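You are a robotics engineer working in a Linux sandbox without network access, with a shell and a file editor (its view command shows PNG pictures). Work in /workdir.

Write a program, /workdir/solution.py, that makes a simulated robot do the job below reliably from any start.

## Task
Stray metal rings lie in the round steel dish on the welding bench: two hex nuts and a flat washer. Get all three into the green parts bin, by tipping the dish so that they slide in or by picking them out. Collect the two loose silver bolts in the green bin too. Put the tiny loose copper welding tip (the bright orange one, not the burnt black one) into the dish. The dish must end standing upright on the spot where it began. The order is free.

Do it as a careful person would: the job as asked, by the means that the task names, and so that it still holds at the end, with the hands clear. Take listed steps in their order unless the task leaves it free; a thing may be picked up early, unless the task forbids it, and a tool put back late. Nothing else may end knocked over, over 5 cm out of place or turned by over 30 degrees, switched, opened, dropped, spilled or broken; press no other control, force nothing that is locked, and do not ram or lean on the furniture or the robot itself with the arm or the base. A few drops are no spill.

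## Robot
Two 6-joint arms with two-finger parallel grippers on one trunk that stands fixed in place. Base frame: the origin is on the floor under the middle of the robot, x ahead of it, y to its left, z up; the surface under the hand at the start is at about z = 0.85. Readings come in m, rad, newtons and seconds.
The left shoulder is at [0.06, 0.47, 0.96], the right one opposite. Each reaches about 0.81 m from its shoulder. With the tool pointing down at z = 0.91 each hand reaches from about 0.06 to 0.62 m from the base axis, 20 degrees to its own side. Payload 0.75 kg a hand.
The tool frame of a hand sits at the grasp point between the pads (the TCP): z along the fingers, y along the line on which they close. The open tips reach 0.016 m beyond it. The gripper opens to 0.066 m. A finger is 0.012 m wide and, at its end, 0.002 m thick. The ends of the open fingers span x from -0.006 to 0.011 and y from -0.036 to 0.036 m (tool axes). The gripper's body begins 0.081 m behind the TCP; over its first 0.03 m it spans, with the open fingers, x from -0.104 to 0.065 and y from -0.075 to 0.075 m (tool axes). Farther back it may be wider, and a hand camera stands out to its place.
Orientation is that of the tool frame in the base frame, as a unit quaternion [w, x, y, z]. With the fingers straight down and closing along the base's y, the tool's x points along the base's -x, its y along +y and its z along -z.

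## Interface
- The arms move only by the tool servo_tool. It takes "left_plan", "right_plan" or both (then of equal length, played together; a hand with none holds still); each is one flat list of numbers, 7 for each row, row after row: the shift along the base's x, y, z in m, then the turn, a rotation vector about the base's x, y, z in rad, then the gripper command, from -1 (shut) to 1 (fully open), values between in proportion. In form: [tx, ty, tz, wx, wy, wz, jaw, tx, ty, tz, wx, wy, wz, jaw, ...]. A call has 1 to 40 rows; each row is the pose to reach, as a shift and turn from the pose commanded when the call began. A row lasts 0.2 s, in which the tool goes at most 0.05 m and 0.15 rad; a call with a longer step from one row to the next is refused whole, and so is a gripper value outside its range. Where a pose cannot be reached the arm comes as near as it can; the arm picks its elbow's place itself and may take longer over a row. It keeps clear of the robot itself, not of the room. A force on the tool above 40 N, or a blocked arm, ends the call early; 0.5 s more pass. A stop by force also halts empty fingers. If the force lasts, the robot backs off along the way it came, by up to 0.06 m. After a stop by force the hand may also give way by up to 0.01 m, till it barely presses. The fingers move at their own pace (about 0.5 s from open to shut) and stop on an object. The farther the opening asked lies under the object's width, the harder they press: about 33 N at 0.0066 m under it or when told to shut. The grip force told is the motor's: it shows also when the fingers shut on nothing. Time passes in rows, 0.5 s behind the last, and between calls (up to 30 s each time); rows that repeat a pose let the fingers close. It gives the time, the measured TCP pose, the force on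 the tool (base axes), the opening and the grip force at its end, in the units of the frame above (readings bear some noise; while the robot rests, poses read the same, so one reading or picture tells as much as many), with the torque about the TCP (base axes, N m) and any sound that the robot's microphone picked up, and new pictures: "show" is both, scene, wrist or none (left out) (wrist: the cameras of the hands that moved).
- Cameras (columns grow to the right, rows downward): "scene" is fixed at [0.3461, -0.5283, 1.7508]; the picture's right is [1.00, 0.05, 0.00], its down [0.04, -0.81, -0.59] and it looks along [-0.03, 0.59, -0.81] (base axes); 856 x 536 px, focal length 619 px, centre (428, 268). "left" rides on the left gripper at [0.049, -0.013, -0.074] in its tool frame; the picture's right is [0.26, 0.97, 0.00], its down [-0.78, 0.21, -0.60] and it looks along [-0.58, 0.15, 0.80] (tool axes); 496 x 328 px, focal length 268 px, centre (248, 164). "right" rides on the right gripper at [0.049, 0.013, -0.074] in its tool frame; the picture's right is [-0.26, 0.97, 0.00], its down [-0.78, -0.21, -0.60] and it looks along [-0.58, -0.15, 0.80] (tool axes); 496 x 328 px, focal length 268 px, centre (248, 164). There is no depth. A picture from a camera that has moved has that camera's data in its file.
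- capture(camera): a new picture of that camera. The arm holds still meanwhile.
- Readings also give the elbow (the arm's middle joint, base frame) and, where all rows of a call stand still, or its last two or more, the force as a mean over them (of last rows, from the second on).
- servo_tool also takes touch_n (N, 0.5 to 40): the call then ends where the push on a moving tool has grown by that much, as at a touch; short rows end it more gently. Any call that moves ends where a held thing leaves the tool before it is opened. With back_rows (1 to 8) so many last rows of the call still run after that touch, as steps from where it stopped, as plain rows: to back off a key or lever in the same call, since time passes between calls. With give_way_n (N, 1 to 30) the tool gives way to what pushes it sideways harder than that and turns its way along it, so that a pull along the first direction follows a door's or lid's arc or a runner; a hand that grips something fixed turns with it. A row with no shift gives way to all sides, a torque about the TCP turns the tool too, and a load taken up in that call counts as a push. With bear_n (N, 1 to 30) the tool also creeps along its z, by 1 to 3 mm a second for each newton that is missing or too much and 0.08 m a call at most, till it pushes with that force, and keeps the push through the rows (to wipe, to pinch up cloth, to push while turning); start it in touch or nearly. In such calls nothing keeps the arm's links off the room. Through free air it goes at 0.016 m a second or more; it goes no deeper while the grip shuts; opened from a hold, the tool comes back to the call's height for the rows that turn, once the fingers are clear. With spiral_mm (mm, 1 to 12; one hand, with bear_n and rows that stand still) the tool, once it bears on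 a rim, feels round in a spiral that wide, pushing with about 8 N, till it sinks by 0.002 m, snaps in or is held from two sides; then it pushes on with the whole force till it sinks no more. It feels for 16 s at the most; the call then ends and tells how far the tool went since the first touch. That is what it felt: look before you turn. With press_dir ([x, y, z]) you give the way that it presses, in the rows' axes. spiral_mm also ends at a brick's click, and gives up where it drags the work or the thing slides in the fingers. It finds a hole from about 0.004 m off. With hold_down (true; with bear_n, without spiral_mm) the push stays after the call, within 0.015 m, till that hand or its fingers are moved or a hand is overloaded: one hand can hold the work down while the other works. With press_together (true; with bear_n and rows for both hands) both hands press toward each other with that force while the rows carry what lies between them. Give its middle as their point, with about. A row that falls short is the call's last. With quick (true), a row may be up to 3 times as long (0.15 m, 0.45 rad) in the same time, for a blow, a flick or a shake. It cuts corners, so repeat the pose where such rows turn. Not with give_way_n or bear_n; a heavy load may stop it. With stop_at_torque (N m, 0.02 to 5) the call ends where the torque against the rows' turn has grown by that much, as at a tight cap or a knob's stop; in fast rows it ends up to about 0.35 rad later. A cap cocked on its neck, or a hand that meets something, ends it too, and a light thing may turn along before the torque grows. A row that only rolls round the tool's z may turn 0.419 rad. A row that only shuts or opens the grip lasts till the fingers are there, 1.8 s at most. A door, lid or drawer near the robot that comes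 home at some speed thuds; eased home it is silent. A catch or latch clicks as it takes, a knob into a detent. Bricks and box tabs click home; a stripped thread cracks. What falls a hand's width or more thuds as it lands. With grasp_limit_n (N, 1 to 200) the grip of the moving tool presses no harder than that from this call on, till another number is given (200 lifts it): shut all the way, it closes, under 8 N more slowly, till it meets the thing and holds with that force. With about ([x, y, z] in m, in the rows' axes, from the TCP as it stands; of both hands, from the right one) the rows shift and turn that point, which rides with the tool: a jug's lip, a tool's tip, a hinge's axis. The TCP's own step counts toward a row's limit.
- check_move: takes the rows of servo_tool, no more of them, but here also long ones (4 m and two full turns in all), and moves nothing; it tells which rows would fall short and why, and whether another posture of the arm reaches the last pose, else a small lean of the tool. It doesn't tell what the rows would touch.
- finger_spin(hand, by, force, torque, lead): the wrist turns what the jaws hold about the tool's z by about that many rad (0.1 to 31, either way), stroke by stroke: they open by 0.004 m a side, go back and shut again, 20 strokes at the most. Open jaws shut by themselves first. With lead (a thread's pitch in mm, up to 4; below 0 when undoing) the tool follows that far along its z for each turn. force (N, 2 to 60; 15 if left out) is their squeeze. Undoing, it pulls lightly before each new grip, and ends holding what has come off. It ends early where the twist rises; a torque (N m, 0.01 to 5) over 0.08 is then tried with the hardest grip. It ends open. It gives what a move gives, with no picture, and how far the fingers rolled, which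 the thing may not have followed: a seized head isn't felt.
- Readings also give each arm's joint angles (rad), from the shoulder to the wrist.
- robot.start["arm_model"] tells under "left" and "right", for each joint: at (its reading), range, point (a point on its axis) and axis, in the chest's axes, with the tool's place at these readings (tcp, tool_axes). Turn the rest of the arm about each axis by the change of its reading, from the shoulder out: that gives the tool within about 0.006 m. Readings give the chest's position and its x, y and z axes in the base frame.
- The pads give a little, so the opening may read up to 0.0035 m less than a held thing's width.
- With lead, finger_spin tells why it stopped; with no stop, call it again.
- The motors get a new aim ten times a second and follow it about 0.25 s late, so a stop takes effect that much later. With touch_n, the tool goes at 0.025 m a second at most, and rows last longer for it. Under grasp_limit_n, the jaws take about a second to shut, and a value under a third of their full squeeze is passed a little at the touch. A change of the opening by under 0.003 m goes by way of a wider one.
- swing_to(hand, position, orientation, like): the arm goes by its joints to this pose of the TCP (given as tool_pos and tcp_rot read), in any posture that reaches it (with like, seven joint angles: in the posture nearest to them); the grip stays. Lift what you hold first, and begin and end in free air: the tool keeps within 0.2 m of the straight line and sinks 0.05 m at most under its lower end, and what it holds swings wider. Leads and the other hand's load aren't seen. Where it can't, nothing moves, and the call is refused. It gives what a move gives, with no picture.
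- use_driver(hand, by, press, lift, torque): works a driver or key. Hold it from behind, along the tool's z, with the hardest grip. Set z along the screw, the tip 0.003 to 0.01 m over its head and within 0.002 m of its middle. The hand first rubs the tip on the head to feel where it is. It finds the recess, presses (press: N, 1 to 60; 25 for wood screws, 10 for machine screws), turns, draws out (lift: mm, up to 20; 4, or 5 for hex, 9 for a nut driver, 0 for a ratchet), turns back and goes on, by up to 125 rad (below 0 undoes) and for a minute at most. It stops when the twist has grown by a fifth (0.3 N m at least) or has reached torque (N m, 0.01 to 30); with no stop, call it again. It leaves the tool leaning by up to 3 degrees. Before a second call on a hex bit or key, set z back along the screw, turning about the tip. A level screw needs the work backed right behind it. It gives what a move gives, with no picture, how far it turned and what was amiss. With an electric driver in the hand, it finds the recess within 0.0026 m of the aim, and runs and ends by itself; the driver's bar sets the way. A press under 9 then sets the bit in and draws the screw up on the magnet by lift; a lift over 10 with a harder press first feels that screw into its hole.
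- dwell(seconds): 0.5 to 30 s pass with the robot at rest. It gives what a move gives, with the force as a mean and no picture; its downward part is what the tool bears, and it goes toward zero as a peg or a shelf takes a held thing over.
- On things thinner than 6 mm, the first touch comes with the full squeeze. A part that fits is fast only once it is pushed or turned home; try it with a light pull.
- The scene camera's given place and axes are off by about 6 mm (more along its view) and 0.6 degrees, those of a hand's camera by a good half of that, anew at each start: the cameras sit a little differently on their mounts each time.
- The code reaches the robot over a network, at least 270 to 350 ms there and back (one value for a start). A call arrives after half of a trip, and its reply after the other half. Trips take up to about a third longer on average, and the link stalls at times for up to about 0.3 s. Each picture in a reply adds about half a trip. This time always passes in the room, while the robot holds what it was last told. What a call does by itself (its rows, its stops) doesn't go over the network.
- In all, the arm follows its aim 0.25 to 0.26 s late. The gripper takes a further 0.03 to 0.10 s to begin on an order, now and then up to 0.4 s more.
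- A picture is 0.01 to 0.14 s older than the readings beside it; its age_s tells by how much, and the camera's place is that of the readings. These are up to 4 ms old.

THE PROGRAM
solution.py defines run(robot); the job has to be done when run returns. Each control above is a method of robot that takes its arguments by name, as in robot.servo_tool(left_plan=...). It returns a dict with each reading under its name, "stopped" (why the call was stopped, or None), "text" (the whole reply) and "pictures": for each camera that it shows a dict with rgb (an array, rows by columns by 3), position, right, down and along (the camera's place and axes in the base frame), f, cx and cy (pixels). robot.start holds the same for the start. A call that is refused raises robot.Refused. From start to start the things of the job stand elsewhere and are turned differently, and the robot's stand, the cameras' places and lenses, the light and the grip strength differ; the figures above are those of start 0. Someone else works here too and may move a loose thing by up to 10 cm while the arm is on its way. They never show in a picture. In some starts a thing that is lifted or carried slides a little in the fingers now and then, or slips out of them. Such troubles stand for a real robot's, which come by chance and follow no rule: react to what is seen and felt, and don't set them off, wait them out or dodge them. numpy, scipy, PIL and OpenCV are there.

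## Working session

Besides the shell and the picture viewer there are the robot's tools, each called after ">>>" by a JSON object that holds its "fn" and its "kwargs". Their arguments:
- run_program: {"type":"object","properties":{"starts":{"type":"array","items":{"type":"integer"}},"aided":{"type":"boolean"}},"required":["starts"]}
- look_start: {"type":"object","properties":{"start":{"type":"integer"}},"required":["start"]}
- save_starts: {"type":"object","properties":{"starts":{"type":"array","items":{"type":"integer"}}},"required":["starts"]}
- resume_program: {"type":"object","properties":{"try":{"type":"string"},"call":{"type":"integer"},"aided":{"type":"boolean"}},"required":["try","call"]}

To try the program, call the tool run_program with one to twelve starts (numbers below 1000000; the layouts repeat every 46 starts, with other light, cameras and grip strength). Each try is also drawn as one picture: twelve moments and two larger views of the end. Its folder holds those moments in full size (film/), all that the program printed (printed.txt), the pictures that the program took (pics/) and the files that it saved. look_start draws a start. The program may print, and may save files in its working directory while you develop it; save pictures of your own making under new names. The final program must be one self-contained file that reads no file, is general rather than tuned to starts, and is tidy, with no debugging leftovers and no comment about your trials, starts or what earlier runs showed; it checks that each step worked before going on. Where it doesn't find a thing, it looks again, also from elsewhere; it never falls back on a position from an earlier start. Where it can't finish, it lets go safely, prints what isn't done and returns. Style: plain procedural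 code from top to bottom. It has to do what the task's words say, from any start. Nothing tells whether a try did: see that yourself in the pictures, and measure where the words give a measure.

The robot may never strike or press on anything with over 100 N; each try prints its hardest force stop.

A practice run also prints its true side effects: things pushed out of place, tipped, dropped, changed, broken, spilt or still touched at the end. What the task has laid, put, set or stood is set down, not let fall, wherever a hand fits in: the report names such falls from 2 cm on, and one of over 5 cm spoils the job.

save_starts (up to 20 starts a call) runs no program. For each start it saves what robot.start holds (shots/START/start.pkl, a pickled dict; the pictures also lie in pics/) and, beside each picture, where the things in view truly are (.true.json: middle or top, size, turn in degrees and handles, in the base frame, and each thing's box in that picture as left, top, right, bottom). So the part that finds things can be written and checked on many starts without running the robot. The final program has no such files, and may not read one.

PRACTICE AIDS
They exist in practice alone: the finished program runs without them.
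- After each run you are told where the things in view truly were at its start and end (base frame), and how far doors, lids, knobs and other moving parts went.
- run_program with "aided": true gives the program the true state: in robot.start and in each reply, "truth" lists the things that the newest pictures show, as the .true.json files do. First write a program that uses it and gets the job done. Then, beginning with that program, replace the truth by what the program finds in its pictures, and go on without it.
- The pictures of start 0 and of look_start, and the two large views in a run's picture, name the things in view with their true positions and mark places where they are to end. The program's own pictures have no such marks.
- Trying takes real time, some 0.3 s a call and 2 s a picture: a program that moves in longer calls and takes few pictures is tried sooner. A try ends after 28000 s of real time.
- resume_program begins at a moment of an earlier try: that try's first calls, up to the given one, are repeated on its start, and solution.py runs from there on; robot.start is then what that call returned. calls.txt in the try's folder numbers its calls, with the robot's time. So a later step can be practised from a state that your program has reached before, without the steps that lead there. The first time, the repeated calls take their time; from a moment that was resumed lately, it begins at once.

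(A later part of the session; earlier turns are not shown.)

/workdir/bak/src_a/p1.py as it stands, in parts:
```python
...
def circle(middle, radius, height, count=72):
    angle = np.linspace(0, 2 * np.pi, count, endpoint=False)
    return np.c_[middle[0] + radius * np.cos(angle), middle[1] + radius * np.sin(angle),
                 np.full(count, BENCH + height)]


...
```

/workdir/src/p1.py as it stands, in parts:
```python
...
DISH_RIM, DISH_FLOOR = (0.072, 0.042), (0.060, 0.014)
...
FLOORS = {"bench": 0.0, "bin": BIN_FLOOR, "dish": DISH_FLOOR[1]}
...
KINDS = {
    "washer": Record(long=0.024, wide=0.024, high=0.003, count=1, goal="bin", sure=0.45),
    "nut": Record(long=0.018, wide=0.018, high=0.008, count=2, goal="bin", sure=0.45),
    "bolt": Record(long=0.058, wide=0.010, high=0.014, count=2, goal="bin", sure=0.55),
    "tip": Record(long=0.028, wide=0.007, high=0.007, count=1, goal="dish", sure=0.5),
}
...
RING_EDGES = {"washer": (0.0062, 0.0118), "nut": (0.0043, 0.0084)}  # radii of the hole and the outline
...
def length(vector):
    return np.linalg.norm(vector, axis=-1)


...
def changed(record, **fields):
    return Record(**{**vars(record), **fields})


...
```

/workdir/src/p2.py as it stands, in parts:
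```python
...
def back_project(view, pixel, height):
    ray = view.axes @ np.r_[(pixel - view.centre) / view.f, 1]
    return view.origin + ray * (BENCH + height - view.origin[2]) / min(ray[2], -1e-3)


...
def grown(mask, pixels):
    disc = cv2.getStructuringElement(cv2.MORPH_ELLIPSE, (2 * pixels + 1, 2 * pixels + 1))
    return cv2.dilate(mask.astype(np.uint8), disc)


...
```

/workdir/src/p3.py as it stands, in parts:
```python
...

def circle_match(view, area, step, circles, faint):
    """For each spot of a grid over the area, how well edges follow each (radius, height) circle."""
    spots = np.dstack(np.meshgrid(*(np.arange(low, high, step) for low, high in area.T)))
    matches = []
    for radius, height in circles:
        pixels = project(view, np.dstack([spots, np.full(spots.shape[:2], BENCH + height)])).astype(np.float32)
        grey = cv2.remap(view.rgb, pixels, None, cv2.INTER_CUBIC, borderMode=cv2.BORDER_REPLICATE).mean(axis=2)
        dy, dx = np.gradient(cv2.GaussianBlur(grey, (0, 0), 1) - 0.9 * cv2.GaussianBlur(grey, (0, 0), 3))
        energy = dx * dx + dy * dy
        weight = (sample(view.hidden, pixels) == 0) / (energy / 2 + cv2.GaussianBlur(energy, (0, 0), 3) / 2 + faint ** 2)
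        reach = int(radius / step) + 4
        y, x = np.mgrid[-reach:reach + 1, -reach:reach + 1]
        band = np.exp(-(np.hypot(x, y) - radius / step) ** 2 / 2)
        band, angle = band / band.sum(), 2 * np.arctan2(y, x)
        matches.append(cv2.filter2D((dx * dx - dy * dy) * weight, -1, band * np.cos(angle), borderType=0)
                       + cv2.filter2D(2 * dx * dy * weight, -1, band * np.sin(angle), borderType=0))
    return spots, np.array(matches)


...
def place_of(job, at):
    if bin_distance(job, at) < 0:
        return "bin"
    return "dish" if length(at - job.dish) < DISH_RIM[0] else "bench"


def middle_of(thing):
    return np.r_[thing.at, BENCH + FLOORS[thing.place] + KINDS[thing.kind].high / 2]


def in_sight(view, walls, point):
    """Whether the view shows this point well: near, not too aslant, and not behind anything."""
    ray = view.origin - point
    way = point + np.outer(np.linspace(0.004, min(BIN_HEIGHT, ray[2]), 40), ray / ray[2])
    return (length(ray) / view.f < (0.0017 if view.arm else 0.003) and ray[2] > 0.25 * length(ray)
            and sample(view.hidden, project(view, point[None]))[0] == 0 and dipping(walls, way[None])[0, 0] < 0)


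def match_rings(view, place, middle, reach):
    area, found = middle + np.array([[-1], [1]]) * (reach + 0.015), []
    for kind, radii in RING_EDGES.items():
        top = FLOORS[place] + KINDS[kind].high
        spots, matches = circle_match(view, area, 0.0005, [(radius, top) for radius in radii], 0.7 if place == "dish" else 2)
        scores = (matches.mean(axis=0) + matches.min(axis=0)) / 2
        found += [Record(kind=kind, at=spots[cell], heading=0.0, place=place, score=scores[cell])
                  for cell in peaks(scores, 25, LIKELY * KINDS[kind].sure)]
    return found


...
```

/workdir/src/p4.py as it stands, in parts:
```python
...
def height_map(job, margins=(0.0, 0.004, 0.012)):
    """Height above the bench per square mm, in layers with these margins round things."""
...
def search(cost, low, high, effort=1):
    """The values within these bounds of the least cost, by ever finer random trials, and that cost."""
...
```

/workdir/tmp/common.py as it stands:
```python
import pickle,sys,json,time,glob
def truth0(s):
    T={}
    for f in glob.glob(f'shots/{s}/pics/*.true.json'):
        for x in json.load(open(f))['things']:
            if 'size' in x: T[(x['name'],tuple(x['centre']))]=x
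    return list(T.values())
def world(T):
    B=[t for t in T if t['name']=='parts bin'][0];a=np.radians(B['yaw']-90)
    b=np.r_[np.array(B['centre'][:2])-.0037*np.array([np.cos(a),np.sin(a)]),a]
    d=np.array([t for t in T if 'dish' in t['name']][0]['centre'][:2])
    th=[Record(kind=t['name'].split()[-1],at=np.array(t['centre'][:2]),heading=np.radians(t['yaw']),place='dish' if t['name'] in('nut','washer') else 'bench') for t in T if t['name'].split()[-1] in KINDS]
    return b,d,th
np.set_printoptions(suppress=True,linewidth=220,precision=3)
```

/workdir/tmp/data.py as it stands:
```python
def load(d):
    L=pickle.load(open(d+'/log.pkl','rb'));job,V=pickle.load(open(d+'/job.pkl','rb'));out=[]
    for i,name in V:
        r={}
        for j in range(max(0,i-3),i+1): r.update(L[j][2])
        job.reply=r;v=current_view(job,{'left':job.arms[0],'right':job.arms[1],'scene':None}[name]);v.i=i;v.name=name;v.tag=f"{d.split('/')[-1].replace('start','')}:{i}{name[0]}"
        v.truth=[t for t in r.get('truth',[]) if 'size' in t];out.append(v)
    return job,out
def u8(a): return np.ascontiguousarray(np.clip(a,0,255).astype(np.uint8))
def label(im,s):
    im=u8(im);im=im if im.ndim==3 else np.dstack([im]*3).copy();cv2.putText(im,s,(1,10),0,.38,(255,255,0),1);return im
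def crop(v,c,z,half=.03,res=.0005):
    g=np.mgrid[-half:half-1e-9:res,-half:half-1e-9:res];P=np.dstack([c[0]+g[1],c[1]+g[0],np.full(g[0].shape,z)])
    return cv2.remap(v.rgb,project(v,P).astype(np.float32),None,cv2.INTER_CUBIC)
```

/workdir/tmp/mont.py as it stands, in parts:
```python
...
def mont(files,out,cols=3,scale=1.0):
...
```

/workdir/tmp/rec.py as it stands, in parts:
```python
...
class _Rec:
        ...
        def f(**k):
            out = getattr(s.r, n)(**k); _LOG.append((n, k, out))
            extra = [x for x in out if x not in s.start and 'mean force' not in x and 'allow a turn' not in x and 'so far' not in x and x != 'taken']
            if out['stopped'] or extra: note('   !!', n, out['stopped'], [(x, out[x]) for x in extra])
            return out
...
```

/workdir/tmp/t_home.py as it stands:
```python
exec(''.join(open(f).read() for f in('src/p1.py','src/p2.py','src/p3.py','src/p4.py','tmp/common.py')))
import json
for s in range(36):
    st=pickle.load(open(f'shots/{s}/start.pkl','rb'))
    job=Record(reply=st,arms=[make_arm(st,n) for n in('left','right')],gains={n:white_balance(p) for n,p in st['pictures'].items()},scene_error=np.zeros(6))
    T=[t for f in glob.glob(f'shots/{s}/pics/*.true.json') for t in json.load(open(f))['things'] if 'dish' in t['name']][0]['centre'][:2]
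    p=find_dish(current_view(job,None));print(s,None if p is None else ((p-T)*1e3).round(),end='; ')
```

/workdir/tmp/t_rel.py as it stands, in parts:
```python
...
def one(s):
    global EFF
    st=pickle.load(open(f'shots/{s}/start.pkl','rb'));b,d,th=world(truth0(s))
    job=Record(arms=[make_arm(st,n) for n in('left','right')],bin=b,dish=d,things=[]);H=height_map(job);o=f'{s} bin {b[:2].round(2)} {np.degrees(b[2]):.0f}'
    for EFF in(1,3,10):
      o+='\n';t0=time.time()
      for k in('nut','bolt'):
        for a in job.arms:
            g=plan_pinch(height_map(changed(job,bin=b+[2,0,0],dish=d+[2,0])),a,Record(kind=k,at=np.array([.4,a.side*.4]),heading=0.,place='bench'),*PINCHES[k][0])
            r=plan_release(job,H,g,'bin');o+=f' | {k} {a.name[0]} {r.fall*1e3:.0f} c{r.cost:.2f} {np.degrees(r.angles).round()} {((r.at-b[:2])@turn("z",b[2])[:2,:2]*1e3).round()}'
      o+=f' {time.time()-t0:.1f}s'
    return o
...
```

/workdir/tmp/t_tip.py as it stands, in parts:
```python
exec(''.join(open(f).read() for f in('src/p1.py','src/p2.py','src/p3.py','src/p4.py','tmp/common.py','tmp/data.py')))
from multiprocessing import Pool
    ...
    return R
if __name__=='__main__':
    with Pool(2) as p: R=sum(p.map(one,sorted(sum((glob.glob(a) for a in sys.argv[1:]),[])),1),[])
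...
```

View /workdir/tmp/v.png

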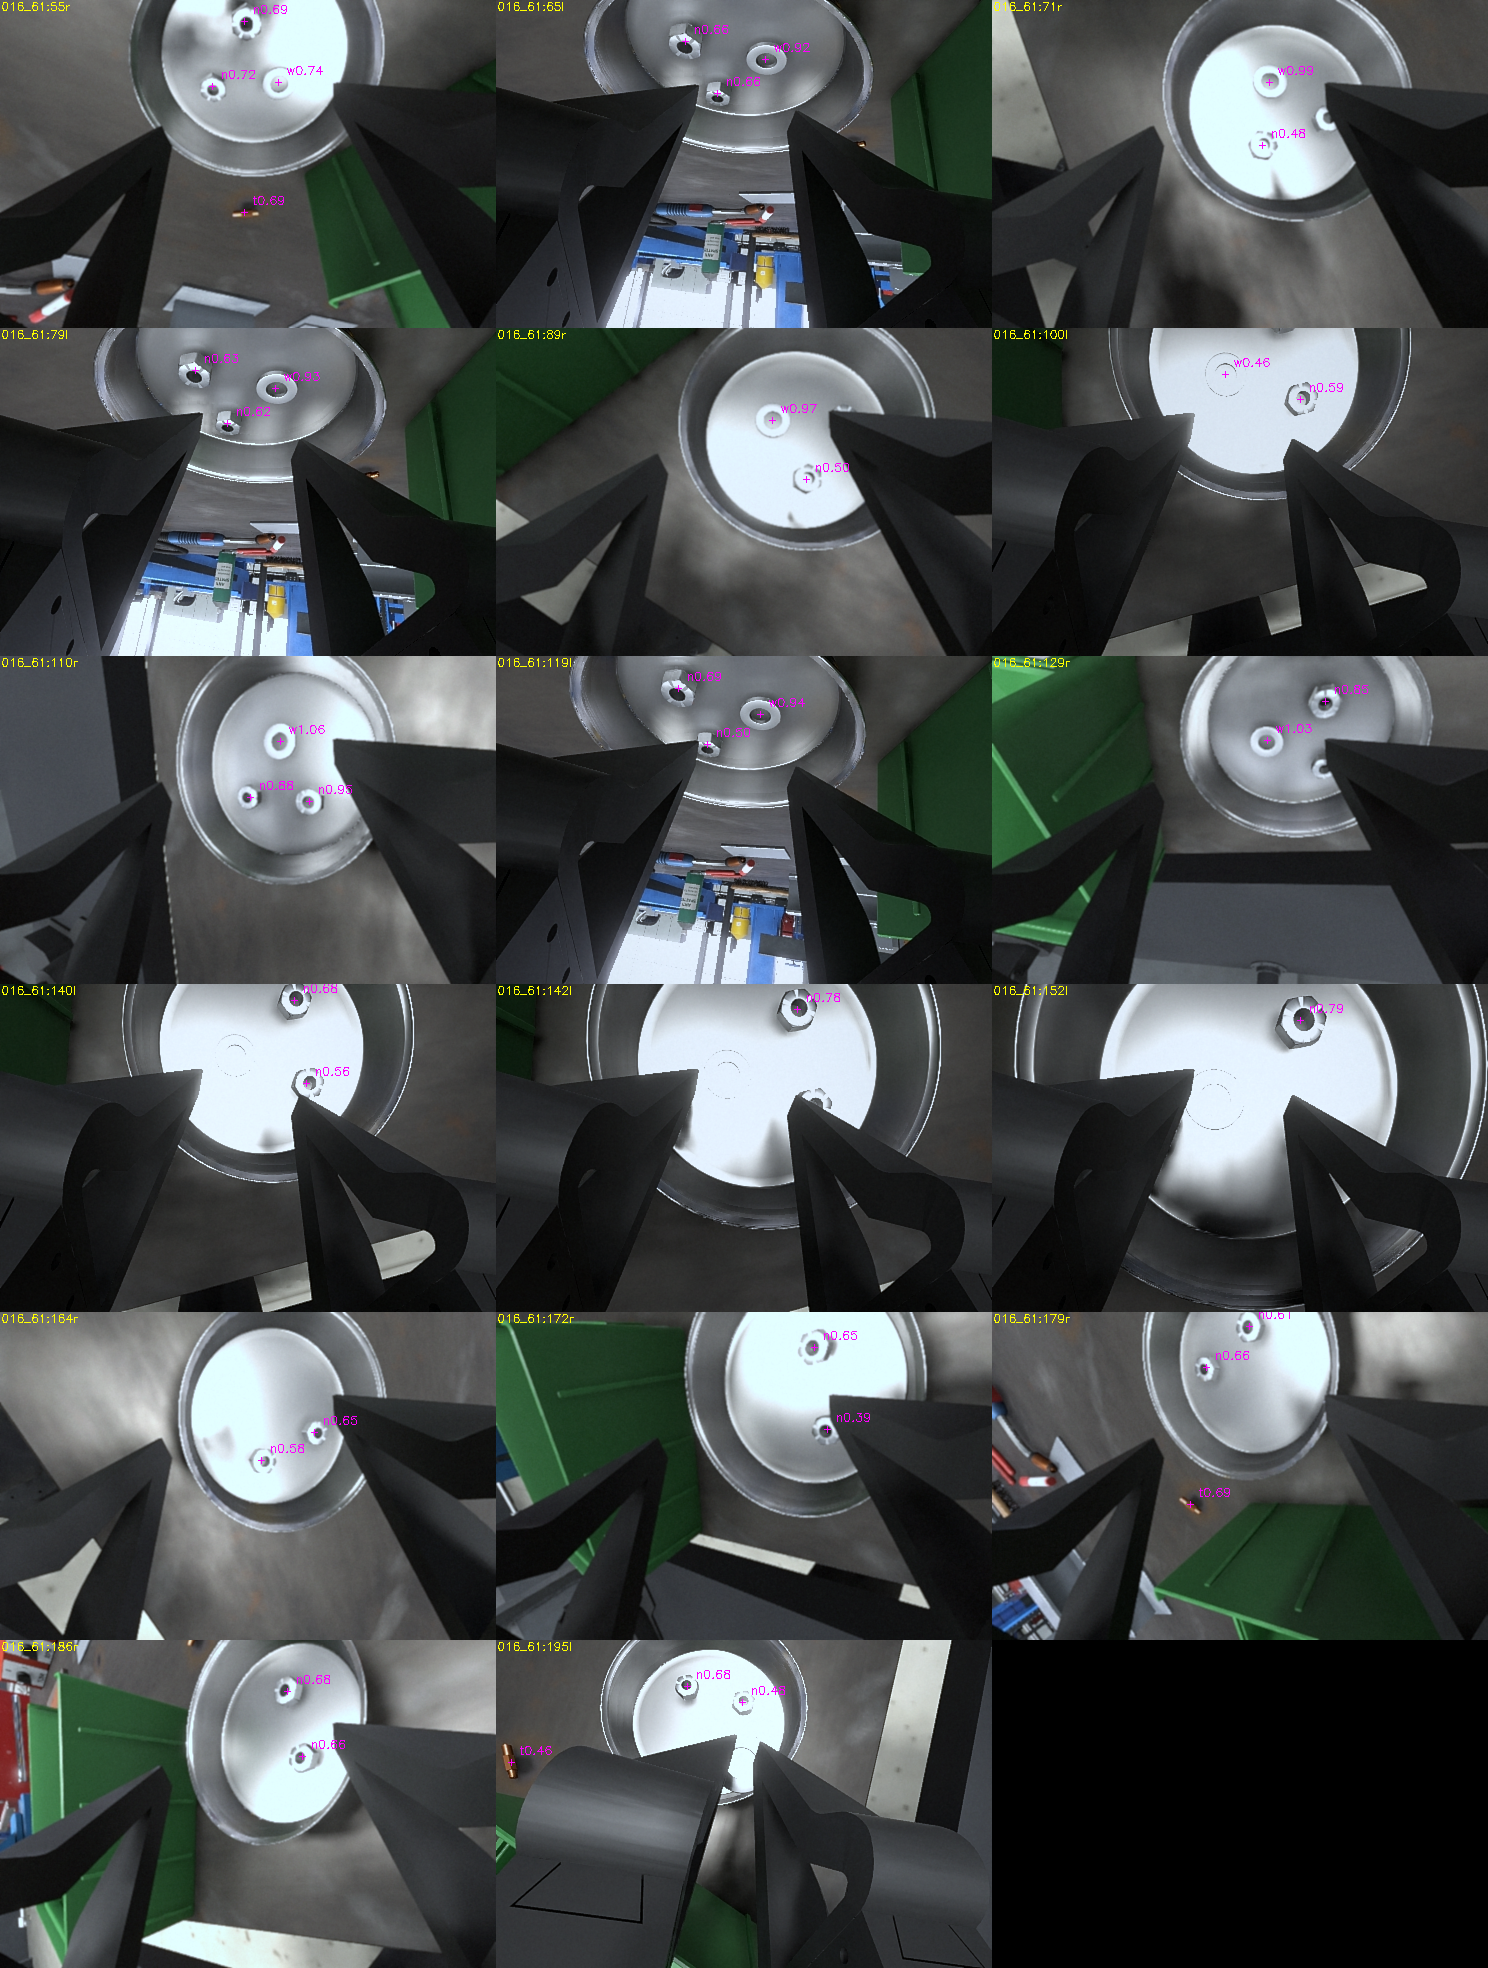

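```bash
cd /workdir; export OMP_NUM_THREADS=1 OPENBLAS_NUM_THREADS=1; cat > tmp/t_ring.py <<'E'
exec(''.join(open(f).read() for f in('src/p1.py','src/p2.py','src/p3.py','src/p4.py','tmp/common.py','tmp/data.py')))
from multiprocessing import Pool
sys.path.insert(0,'tmp');from mont import mont
cv2.setNumThreads(1)
LIKELY=.3
def one(d):
    job,V=load(d);R=[]
    for v in V:
        D=[t for t in v.truth if 'dish' in t['name']]
        if not D or v.arm is None: continue
        dt=np.array(D[0]['centre'][:2]);job.dish=dt+[.004,0];walls=height_map(changed(job,things=[]))
        if length(np.r_[dt,.86]-v.origin)>.3 or length(back_project(v,v.centre*[1,.7],0)[:2]-dt)>.1: continue
        F=[]
        for t in sorted(match_rings(v,'dish',job.dish,DISH_FLOOR[0]),key=lambda t:-t.score):
            if place_of(job,t.at)=='dish' and in_sight(v,walls,middle_of(t)) and all(length(t.at-o.at)>.01 for o in F): F.append(t)
        used=set()
        for t in v.truth:
            at=np.array(t.get('centre',[0,0])[:2])+[.004,0]
            if t['name'] not in RING_EDGES or length(at-dt)>.07 or t['centre'][2]>.88: continue
            m=[f for f in F if length(f.at-at)<.014];im=label(crop(v,at,.867,.025,.0005),v.tag[2:])
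            if m: used.add(id(m[0]));R.append((t['name'],'hit' if m[0].kind==t['name'] else 'wrong',m[0].score,label(crop(v,m[0].at,middle_of(m[0])[2]+.002,.025,.0005),v.tag[2:])))
            elif in_sight(v,walls,np.r_[at,.867]): R.append((t['name'],'miss',0,im))
        R+=[(f.kind,'false',f.score,label(crop(v,f.at,.867,.025,.0005),v.tag[2:])) for f in F if id(f) not in used]
    return R
if __name__=='__main__':
    with Pool(2) as p: R=sum(p.map(one,sorted(sum((glob.glob(a) for a in sys.argv[1:]),[])),1),[])
    ims=[]
    def lab(r):
        im=r[3].copy();cv2.putText(im,f"{r[1][0]} {r[2]:.2f}",(1,96),0,.4,(255,0,255),1);return im
    for k in RING_EDGES:
        T=sorted([r for r in R if r[0]==k and r[1]!='false'],key=lambda r:r[2]*(r[1]=='hit'));F=sorted([r for r in R if r[0]==k and r[1]=='false'],key=lambda r:-r[2])
        print(k,len(T),'wrong',sum(r[1]=='wrong' and r[2]>.315 for r in T),'<.315',sum(r[2]<.315 for r in T),'<.45',sum(r[2]<.45 for r in T),'false>.315',sum(r[2]>.315 for r in F),[round(float(r[2]),2) for r in F[:8]])
        ims+=[lab(r) for r in T[:18]]+[lab(r) for r in F[:18]]
    mont(ims,'tmp/v.png',18)
E
python tmp/t_ring.py 'runs/01[346]*'
python - <<'E'
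def sub(p,a,b):
    s=open(p).read();assert s.count(a)==1,(p,a);open(p,'w').write(s.replace(a,b))
sub('src/p3.py','''def circle_match(view, area, step, circles, faint):
    """For each spot of a grid over the area, how well edges follow each (radius, height) circle."""''','''def circle_match(view, area, step, circles, faint=2.0, glare_credit=0.0):
    """For each spot of a grid over the area, how well edges follow each (radius, height) circle."""''')
sub('src/p3.py','''        reach = int(radius / step) + 4
''','''        glare = (grey > max(200, 0.95 * grey.max())) * faint ** 2 * weight
        reach = int(radius / step) + 4
''')
sub('src/p3.py','''band * np.sin(angle), borderType=0))''','''band * np.sin(angle), borderType=0)
                       + cv2.filter2D(glare_credit * glare, -1, band, borderType=0))''')
sub('src/p3.py','''        top = FLOORS[place] + KINDS[kind].high
        spots, matches = circle_match(view, area, 0.0005, [(radius, top) for radius in radii], 0.7 if place == "dish" else 2)
''','''        circles = [(radius, FLOORS[place] + KINDS[kind].high) for radius in radii]
        spots, matches = circle_match(view, area, 0.0005, circles, *((0.7, 0.25) if place == "dish" else ()))
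''')
E
python tmp/t_ring.py 'runs/01[346]*'
```

```text
washer 162 wrong 1 <.315 13 <.45 20 false>.315 8 [1.01, 0.99, 0.95, 0.93, 0.68, 0.66, 0.36, 0.35]
nut 559 wrong 2 <.315 38 <.45 82 false>.315 47 [0.7, 0.69, 0.68, 0.67, 0.67, 0.65, 0.65, 0.64]
washer 162 wrong 1 <.315 13 <.45 19 false>.315 12 [1.01, 0.99, 0.95, 0.93, 0.68, 0.66, 0.36, 0.35]
nut 561 wrong 2 <.315 40 <.45 83 false>.315 54 [0.7, 0.69, 0.68, 0.67, 0.67, 0.65, 0.65, 0.64]
```

View /workdir/tmp/v.png

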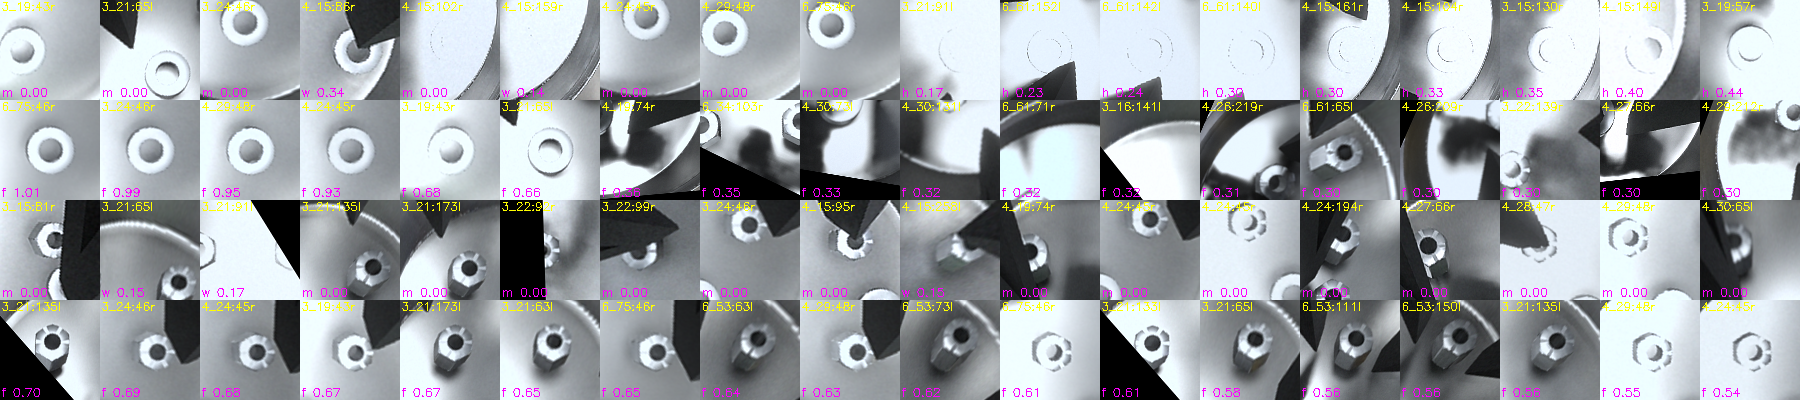

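```bash
cd /workdir; export OMP_NUM_THREADS=1 OPENBLAS_NUM_THREADS=1; cat > tmp/g.py <<'E'
exec(''.join(open(f).read() for f in('src/p1.py','src/p2.py','src/p3.py','src/p4.py','tmp/common.py','tmp/data.py')))
sys.path.insert(0,'tmp');from mont import mont
ims=[]
for d,ii in(('016_start61',(140,142,152)),('014_start15',(102,104,159,161)),('013_start21',(91,))):
    job,V=load('runs/'+d)
    for v in V:
        if v.i in ii:
            at=np.array([t for t in v.truth if t['name']=='washer'][0]['centre'][:2])+[.006,0];g=crop(v,at,.867,.025,.0005).mean(2)
            m=np.median(g[25:75,25:75]);print(v.tag,m,np.percentile(g[25:75,25:75],[1,5,16,84,99]).round(1),v.rgb.mean(2).max())
            ims.append(label(cv2.resize((g-m)*10+200,None,fx=2,fy=2),v.tag))
mont(ims,'tmp/v.png',8)
E
python tmp/g.py
```

```text
016_61:140l 246.4086 [204.7 242.7 245.2 247.5 250.2] 251.77925
016_61:142l 242.01779 [206.5 239.7 240.8 243.1 245.3] 250.3626
016_61:152l 244.86966 [205.3 241.6 243.6 246.  249.3] 249.30705
014_15:102r 242.61566 [220.2 237.6 239.9 245.  248.6] 257.55984
014_15:104r 256.55383 [154.7 206.3 251.  257.6 265. ] 257.55984
014_15:159r 251.06494 [101.7 153.  248.1 253.5 256.4] 257.55984
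014_15:161r 250.14557 [ 86.5 174.5 246.2 252.8 258.2] 257.55984
013_21:91l 248.03323 [216.2 235.3 246.1 249.5 251.3] 254.2949
```

View /workdir/tmp/v.png

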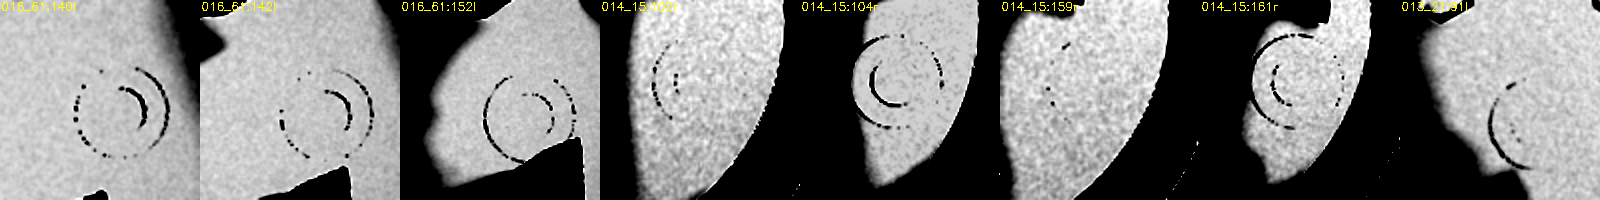

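```bash
cd /workdir; export OMP_NUM_THREADS=1 OPENBLAS_NUM_THREADS=1; python - <<'E'
def sub(p,a,b):
    s=open(p).read();assert s.count(a)==1,(p,a);open(p,'w').write(s.replace(a,b))
sub('src/p3.py','circles, faint=2.0, glare_credit=0.0):','circles, faint):')
sub('src/p3.py','''        glare = (grey > max(200, 0.95 * grey.max())) * faint ** 2 * weight
''','''        glare = ndimage.grey_closing(grey, 5)  # in glare, only dark specks are left of an edge
        specks = grown((glare > max(215, 0.9 * grey.max())) & (grey < glare - 10), 1)
''')
sub('src/p3.py','glare_credit * glare','0.4 * specks')
sub('src/p3.py','*((0.7, 0.25) if place == "dish" else ()))','0.7 if place == "dish" else 2)')
sub('tmp/t_ring.py','length(f.at-at)<.014','length(f.at-at)<(.024 if f.score>.45 else .014)')
E
python tmp/t_ring.py 'runs/01[346]*'; python tmp/t_home.py
```

```text
washer 162 wrong 1 <.315 4 <.45 10 false>.315 4 [0.38, 0.36, 0.35, 0.35, 0.3, 0.3, 0.3, 0.3]
nut 560 wrong 1 <.315 22 <.45 52 false>.315 32 [0.47, 0.45, 0.43, 0.4, 0.4, 0.38, 0.37, 0.37]
0 [-12.   9.]; 1 [19.  7.]; 2 [12.  8.]; 3 [  1. -11.]; 4 [-4. 12.]; 5 [5. 7.]; 6 [-2. 11.]; 7 [ 9. -3.]; 8 [-1.  8.]; 9 [4. 1.]; 10 [-10.  -4.]; 11 [33. -0.]; 12 [-13.   1.]; 13 [-4. -9.]; 14 [14.  3.]; 15 [  4. -11.]; 16 [  9. -12.]; 17 [ 3. -7.]; 18 [-10.  -4.]; 19 [ 3. -0.]; 20 [-9. 14.]; 21 [-3.  8.]; 22 [5. 0.]; 23 [ 5. -4.]; 24 [-4.  6.]; 25 [10. -5.]; 26 [13.  9.]; 27 [3. 0.]; 28 [ -6. -12.]; 29 [-17.   1.]; 30 [-3. -5.]; 31 [-0. -6.]; 32 [-3.  3.]; 33 [18.  2.]; 34 [11.  5.]; 35 [3. 4.]; 
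```

View /workdir/tmp/v.png

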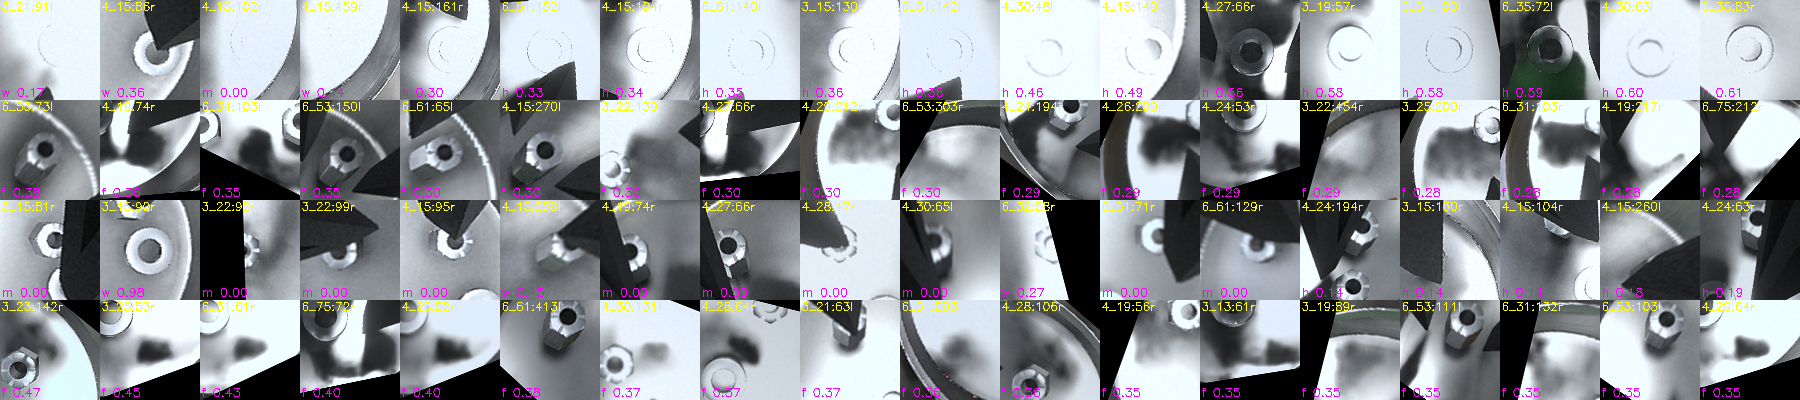

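View /workdir/tmp/v.png

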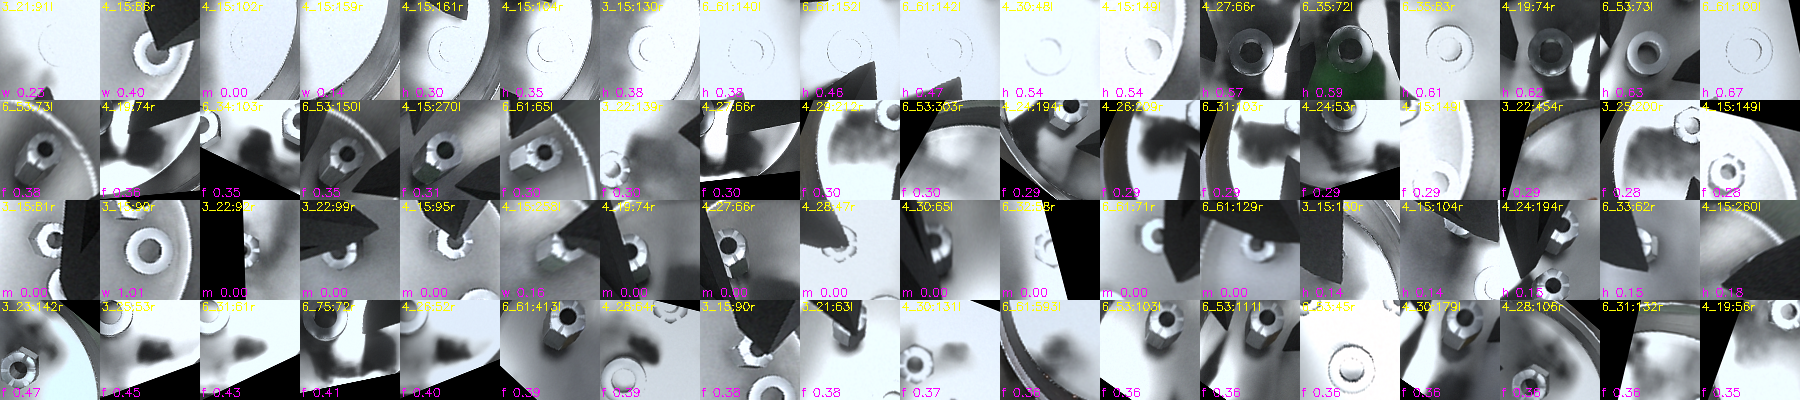

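```bash
cd /workdir; export OMP_NUM_THREADS=1 OPENBLAS_NUM_THREADS=1; sed -i 's/bin=b,dish=d,/bin=b,dish=d,edge=.22,/' tmp/opt.py; python tmp/opt.py; python tmp/show.py 016_35:56-90 016_31:245-270| cut -c1-150; sed -n '/^\[56\] PLAN/,/^\[74\]/p' runs/016_start35/notes.txt | cut -c1-150 | tail -12;  sed -n '/^\[256\] SETB/,/^\[262\]/p' runs/016_start31/notes.txt | cut -c1-150 | head
```

```text
 0 | left lean  -39 c 0.93 fall   4 c 0.04 | right lean    0 c 0.00 fall  18 c 0.34
 1 | left lean  -38 c 0.87 fall   3 c 0.04 | right lean   -0 c 0.00 fall  91 c 2.50
 2 | right lean    0 c 0.00 fall   3 c 0.07
 3 | right lean   -0 c 0.00 fall   0 c 0.01
 4 | left lean   -3 c 0.01 fall   0 c 0.00 | right lean   -0 c 0.00 fall  41 c 0.76
 5 | right lean   -0 c 0.00 fall   0 c 0.02
 6 | right lean   -0 c 0.00 fall   0 c 0.02
 7 | left lean  -15 c 0.09 fall   0 c 0.01 | right lean   -0 c 0.00 fall  38 c 0.64
 8 | left lean  -39 c 0.92 fall   4 c 0.04 | right lean   -0 c 0.00 fall   8 c 0.13
 9 | left lean  -23 c 0.19 fall   0 c 0.01 | right lean   -0 c 0.00 fall  99 c 2.85
10 | right lean    0 c 0.00 fall   0 c 0.00
11 | right lean   -0 c 0.00 fall   0 c 0.00
12 | left lean  -41 c 1.00 fall   4 c 0.04 | right lean    0 c 0.00 fall   9 c 0.14
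13 | right lean   -0 c 0.00 fall   0 c 0.00
14 | left lean  -10 c 0.04 fall   0 c 0.01 | right lean    0 c 0.00 fall  80 c 2.07
15 | left lean  -33 c 0.49 fall   2 c 0.03 | right lean   -0 c 0.00 fall  41 c 0.83
16 | left lean  -10 c 0.03 fall   0 c 0.00 | right lean   -0 c 0.00 fall  38 c 0.81
17 | right lean   -0 c 0.00 fall   0 c 0.00
18 | right lean    0 c 0.00 fall   0 c 0.00
19 | right lean    0 c 0.00 fall  28 c 0.60
20 | left lean   -9 c 0.03 fall   0 c 0.00 | right lean   -7 c 0.02 fall  43 c 0.82
21 | left lean  -13 c 0.06 fall   0 c 0.01 | right lean    0 c 0.00 fall  79 c 2.03
22 | right lean   -0 c 0.00 fall   6 c 0.06
23 | right lean    0 c 0.00 fall   0 c 0.00
24 | right lean   -0 c 0.00 fall  23 c 0.37
25 | right lean    0 c 0.00 fall  64 c 1.46
26 | right lean    0 c 0.00 fall  78 c 1.99
27 | right lean   -0 c 0.00 fall   2 c 0.02
28 | right lean    0 c 0.00 fall   0 c 0.00
29 | right lean    0 c 0.00 fall  11 c 0.17
30 | left lean  -11 c 0.04 fall   0 c 0.00 | right lean   -0 c 0.00 fall  98 c 2.83
31 | right lean   -0 c 0.00 fall   0 c 0.04
32 | left lean  -42 c 1.08 fall   4 c 0.05 | right lean    0 c 0.00 fall   9 c 0.15
33 | right lean   -0 c 0.00 fall   5 c 0.09
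34 | right lean    0 c 0.00 fall   0 c 0.03
35 | left lean   -0 c 0.00 fall   0 c 0.00 | right lean   -4 c 0.00 fall  77 c 1.95
016_start35 [56] SEEN left dish [ 0.3715 -0.0065] washer dish [0.369 0.017] 0.69; nut dish [ 0.347 -0.023] 0.61; nut dish [ 0.395 -0.023] 0.60
016_start35 [63] SEEN left dish None washer dish [0.37  0.015] 0.89; tip bench [0.493 0.029] 0.39
016_start35 [65] SEEN left dish None washer dish [0.37  0.015] 0.69
016_start35 [72] SEEN left dish None washer dish [0.37  0.014] 0.58
016_start35 [83] SEEN right dish [ 0.3715 -0.0065] tip bench [0.494 0.029] 0.93; nut dish [ 0.393 -0.026] 0.73; washer dish [0.35  0.018] 0.61; nut di
016_start31 [247] SEEN right dish None tip bench [ 0.713 -0.32 ] 0.93
016_start31 [254] SEEN right dish None 
016_start31 [256] SEEN right dish None 
016_start31 [264] SEEN right dish None tip bench [ 0.711 -0.32 ] 0.95
016_start31 [270] SEEN right dish None tip bench [ 0.708 -0.32 ] 0.95
[64]    move left 2 miss [ 2.3 -0.8  1.3] lag [  1. -14.  19.   1. -12.   1.] [1 1 1 1 0 0] [5.5, -5.5, 5.9] 0.0381
[65] SEEN left dish None washer dish [0.37  0.015] 0.69
[66]    move left 2 miss [-0.8  2.3 -7.9] lag [  2. -10. -20.   3.  11.   3.] [1 1 1 1 0 1] [7.3, -13.0, 5.1] 0.0381
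[67]    creep [-0.6  2.   2. ] 1.9 [-8.6, 13.8, -0.4]
[68]    creep [0.  1.1 2.1] 4.0 [-10.4, 16.0, 0.8]
[69]    creep [-0.2  0.5  2.1] 6.0 [-5.8, 9.6, 1.6]
[70]    creep [ 0.3 -0.2  1. ] 6.9 [1.4, -1.3, 4.4]
[70] TOUCH 0.012 [ 0.3 -0.2  1. ] 6.9 rot [ 0.1  0.2 -0. ]
[72] SEEN left dish None washer dish [0.37  0.014] 0.58
[72] AIM washer True -0.0 1.0 -0.5 [ 0. -1.]
[73] GAP washer 0.0
[74] SETBACK the fingers missed the washer
[256] SETBACK the tip is not seen where it was
[256] VIEW right [ 0.7126 -0.32  ] 0.2 0.15
[256] travel right [ 0.638 -0.317  0.946] top 0.955 t 611.6
[257]    move right 4 miss [ 1.7 -1.6 -0.9] lag [ -1. -62.   1.   1.  -3.  -1.] [0 0 0 0 1 0] [3.4, 0.5, -7.4] 0.034
[260]    move right 1 miss [ -0.8   2.3 -19.3] lag [ -9. -78.  -2.  63.   1. -62.] [1 0 1 0 0 1] [19.7, 5.0, -2.5] 0.0659
[261] BINCHECK 214 0
[263]    move right 1 miss [ 0.1 -2.6  1.7] lag [  2.  -1.  -4. -11.   0.  10.] [0 1 1 0 0 0] [3.9, 2.1, 6.8] 0.0659
[264] SEEN right dish None tip bench [ 0.711 -0.32 ] 0.95
[264] PLAN tip [ 0.7112 -0.3202] right [  2. -27.   0.] 0.001 0.034 0.19 dish [ 0.4811 -0.2536] [ 29. -26.   1.] 0.0 0.06
[264] travel right [ 0.683 -0.321  0.922] top 0.925 t 632.2
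```

View /workdir/tmp/v.png

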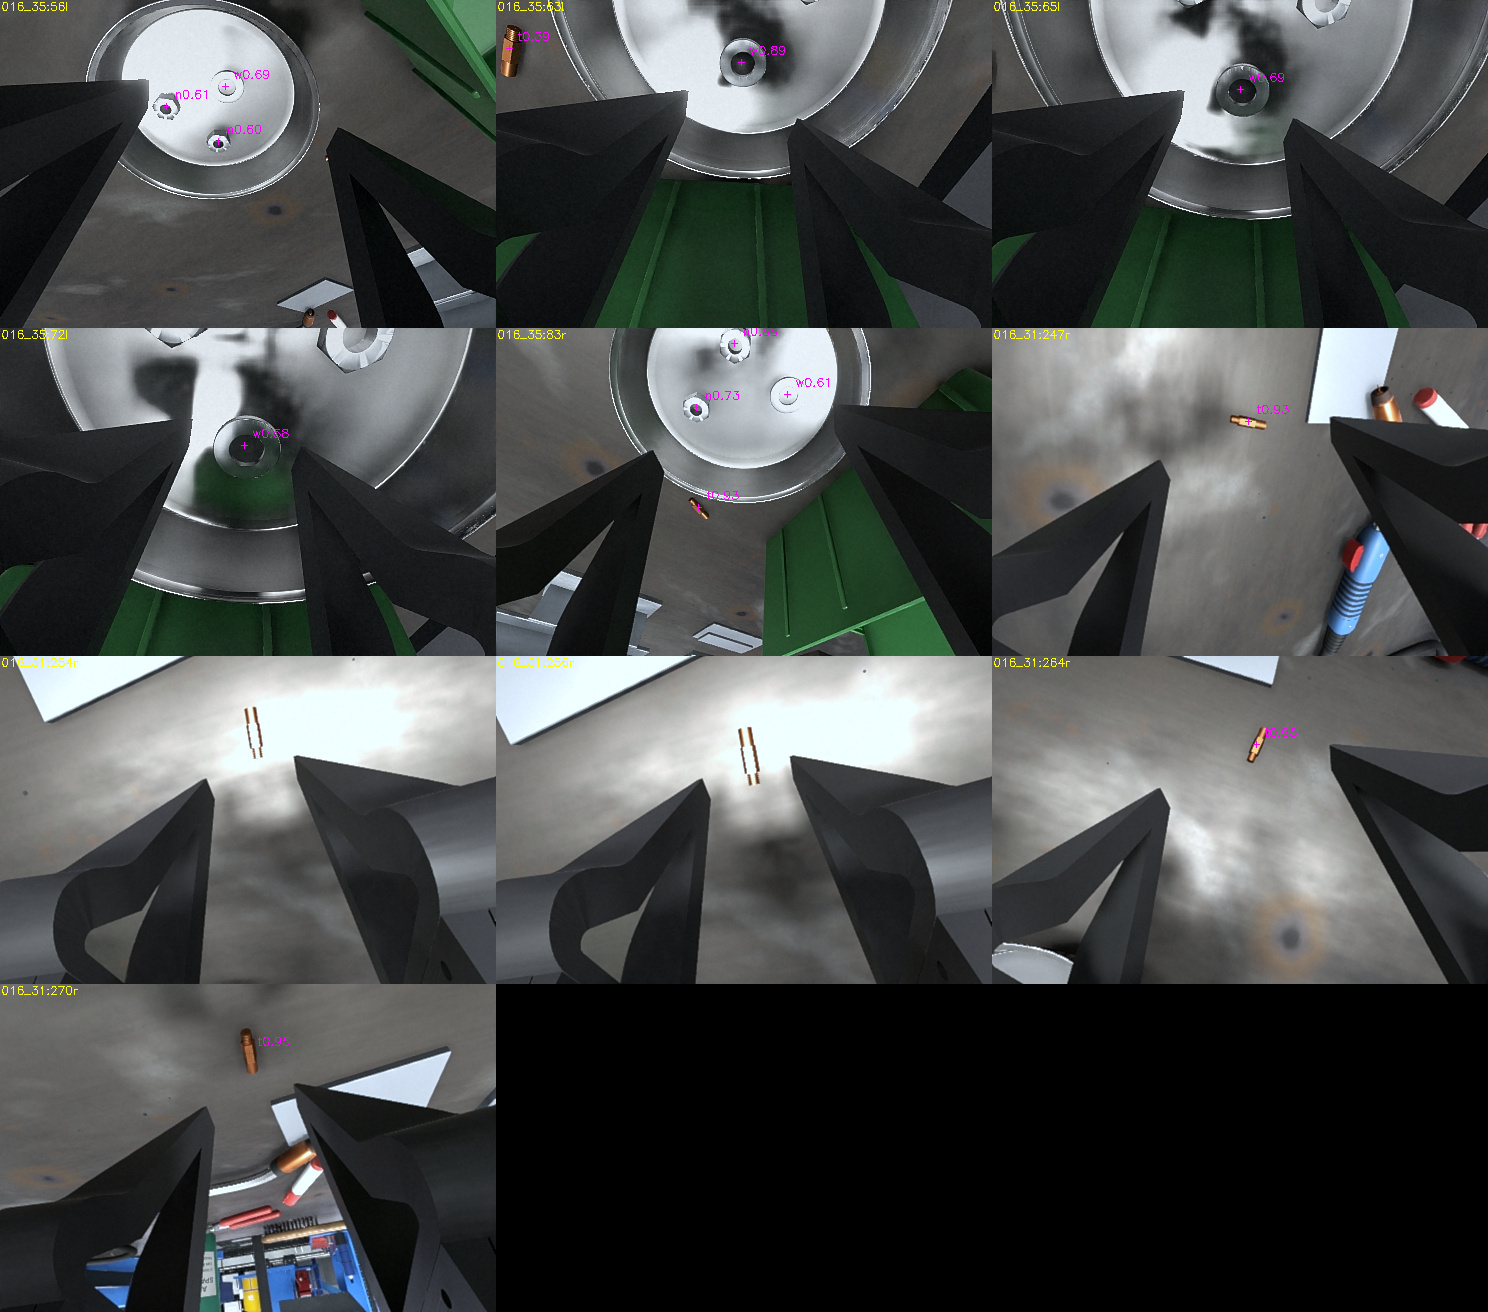

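```bash
cd /workdir; cat > tmp/td.py <<'E'
import re,glob,sys,numpy as np
for f in sorted(glob.glob(sys.argv[1]+'/notes.txt')):
    C=[]
    for l in open(f):
        if 'PLAN' in l: plan=re.search(r'PLAN (\w+) \[.*?\] (\w+) \[(.*?)\]',l)
        m=re.search(r'creep \[(.*?)\] (\S+) \[(.*?)\]',l)
        if m: C.append((float(m[1].split()[2]),float(m[3].split(',')[2])))
        if 'TOUCH' in l: last,C=C,[]
        if 'GAP' in l and plan[1]==sys.argv[2]: print(f[5:16],plan[2][0],plan[3].split()[1].rjust(4),l.split()[-1].ljust(6),' '.join(f'{z:.1f}/{F:.0f}' for z,F in last[-8:]))
E
python tmp/td.py 'runs/01[46]*' washer
```

```text
014_start15 l -34. 0.0    2.0/1 0.6/-1 1.5/6 -0.7/4 -2.7/1 -3.4/5 -3.3/8 -2.4/10
014_start15 r -17. 0.0203 5.5/6 2.3/6 1.0/6 -1.7/7 -2.2/12 -2.8/12
014_start15 r -19. 0.0224 4.2/3 -1.7/1 -1.2/4 -1.9/6 -1.5/7
014_start15 l   9. 0.0224 5.2/6 2.5/5 1.4/7 -1.9/10 -2.4/9 -2.4/12
014_start19 r   3. 0.0224 5.2/6 0.6/6 -1.0/5 -2.6/4 -2.0/8 -2.0/9
014_start24 r  -0. 0.0227 4.5/5 2.2/6 0.1/6 -1.8/6 -4.2/5 -4.2/11 -4.2/14
014_start24 l  13. 0.0227 3.9/5 2.7/5 1.6/4 -1.0/5 -5.9/7 -7.1/1 -6.4/4 -6.3/8
014_start26 r   0. 0.0228 4.6/6 2.5/4 1.0/6 -0.4/6 -2.7/11 -2.7/12 -1.9/17
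014_start26 l   0. 0.0228 4.8/5 1.7/5 -0.4/4 -1.8/6 -3.8/6 -3.8/8 -3.2/12
014_start27 r  -0. 0.0226 4.8/6 2.5/7 0.5/7 -2.1/6 -2.5/10 -2.5/12
014_start28 r   0. 0.0228 5.6/7 2.7/6 0.3/6 -1.9/7 -3.2/13 -4.0/15
014_start29 r  -0. 0.0229 5.8/7 2.1/7 -0.6/4 -2.5/6 -3.3/7 -3.3/12
014_start29 l   5. 0.0222 6.3/6 -0.7/4 -0.7/4 -1.5/6 -4.4/4 -5.0/11 -3.8/14
014_start29 l -10. 0.022  6.1/6 0.8/4 -1.6/3 -4.4/0 -5.0/6 -5.0/9
014_start30 l -11. 0.0224 3.3/6 0.5/2 -0.7/2 -0.7/5 0.0/11
016_start31 r  -0. 0.0223 4.8/5 2.6/7 0.1/6 -1.9/6 -3.8/6 -4.4/10 -4.4/14
016_start32 r   0. 0.023  5.4/7 2.9/6 1.0/6 -2.2/6 -2.6/8 -2.6/15
016_start33 r   0. 0.0224 4.9/6 1.8/7 -0.1/6 -2.1/8 -1.7/16
016_start34 r   0. 0.023  4.1/5 2.4/7 -0.3/6 -1.2/8 -1.2/11
016_start35 l  -0. 0.0    2.0/-0 2.1/1 2.1/2 1.0/4
016_start35 l   4. 0.0227 3.2/3 -1.9/0 -1.7/2 -2.3/2 -2.3/3
016_start53 l -16. 0.0222 3.6/6 -0.7/6 -1.2/3 -3.2/6 -5.5/4 -5.2/9 -5.5/12
016_start61 l  32. 0.0    6.2/0 2.2/2 -0.5/2 -1.5/0 -1.5/-0 -2.0/3 -1.6/5
016_start75 r  -0. 0.0228 5.6/5 2.1/5 0.6/5 -1.8/6 -3.5/5 -3.8/11 -3.8/14
016_start75 l   7. 0.0223 5.0/6 3.2/6 -0.9/5 -2.4/7 -4.2/5 -5.1/11 -5.0/14
```

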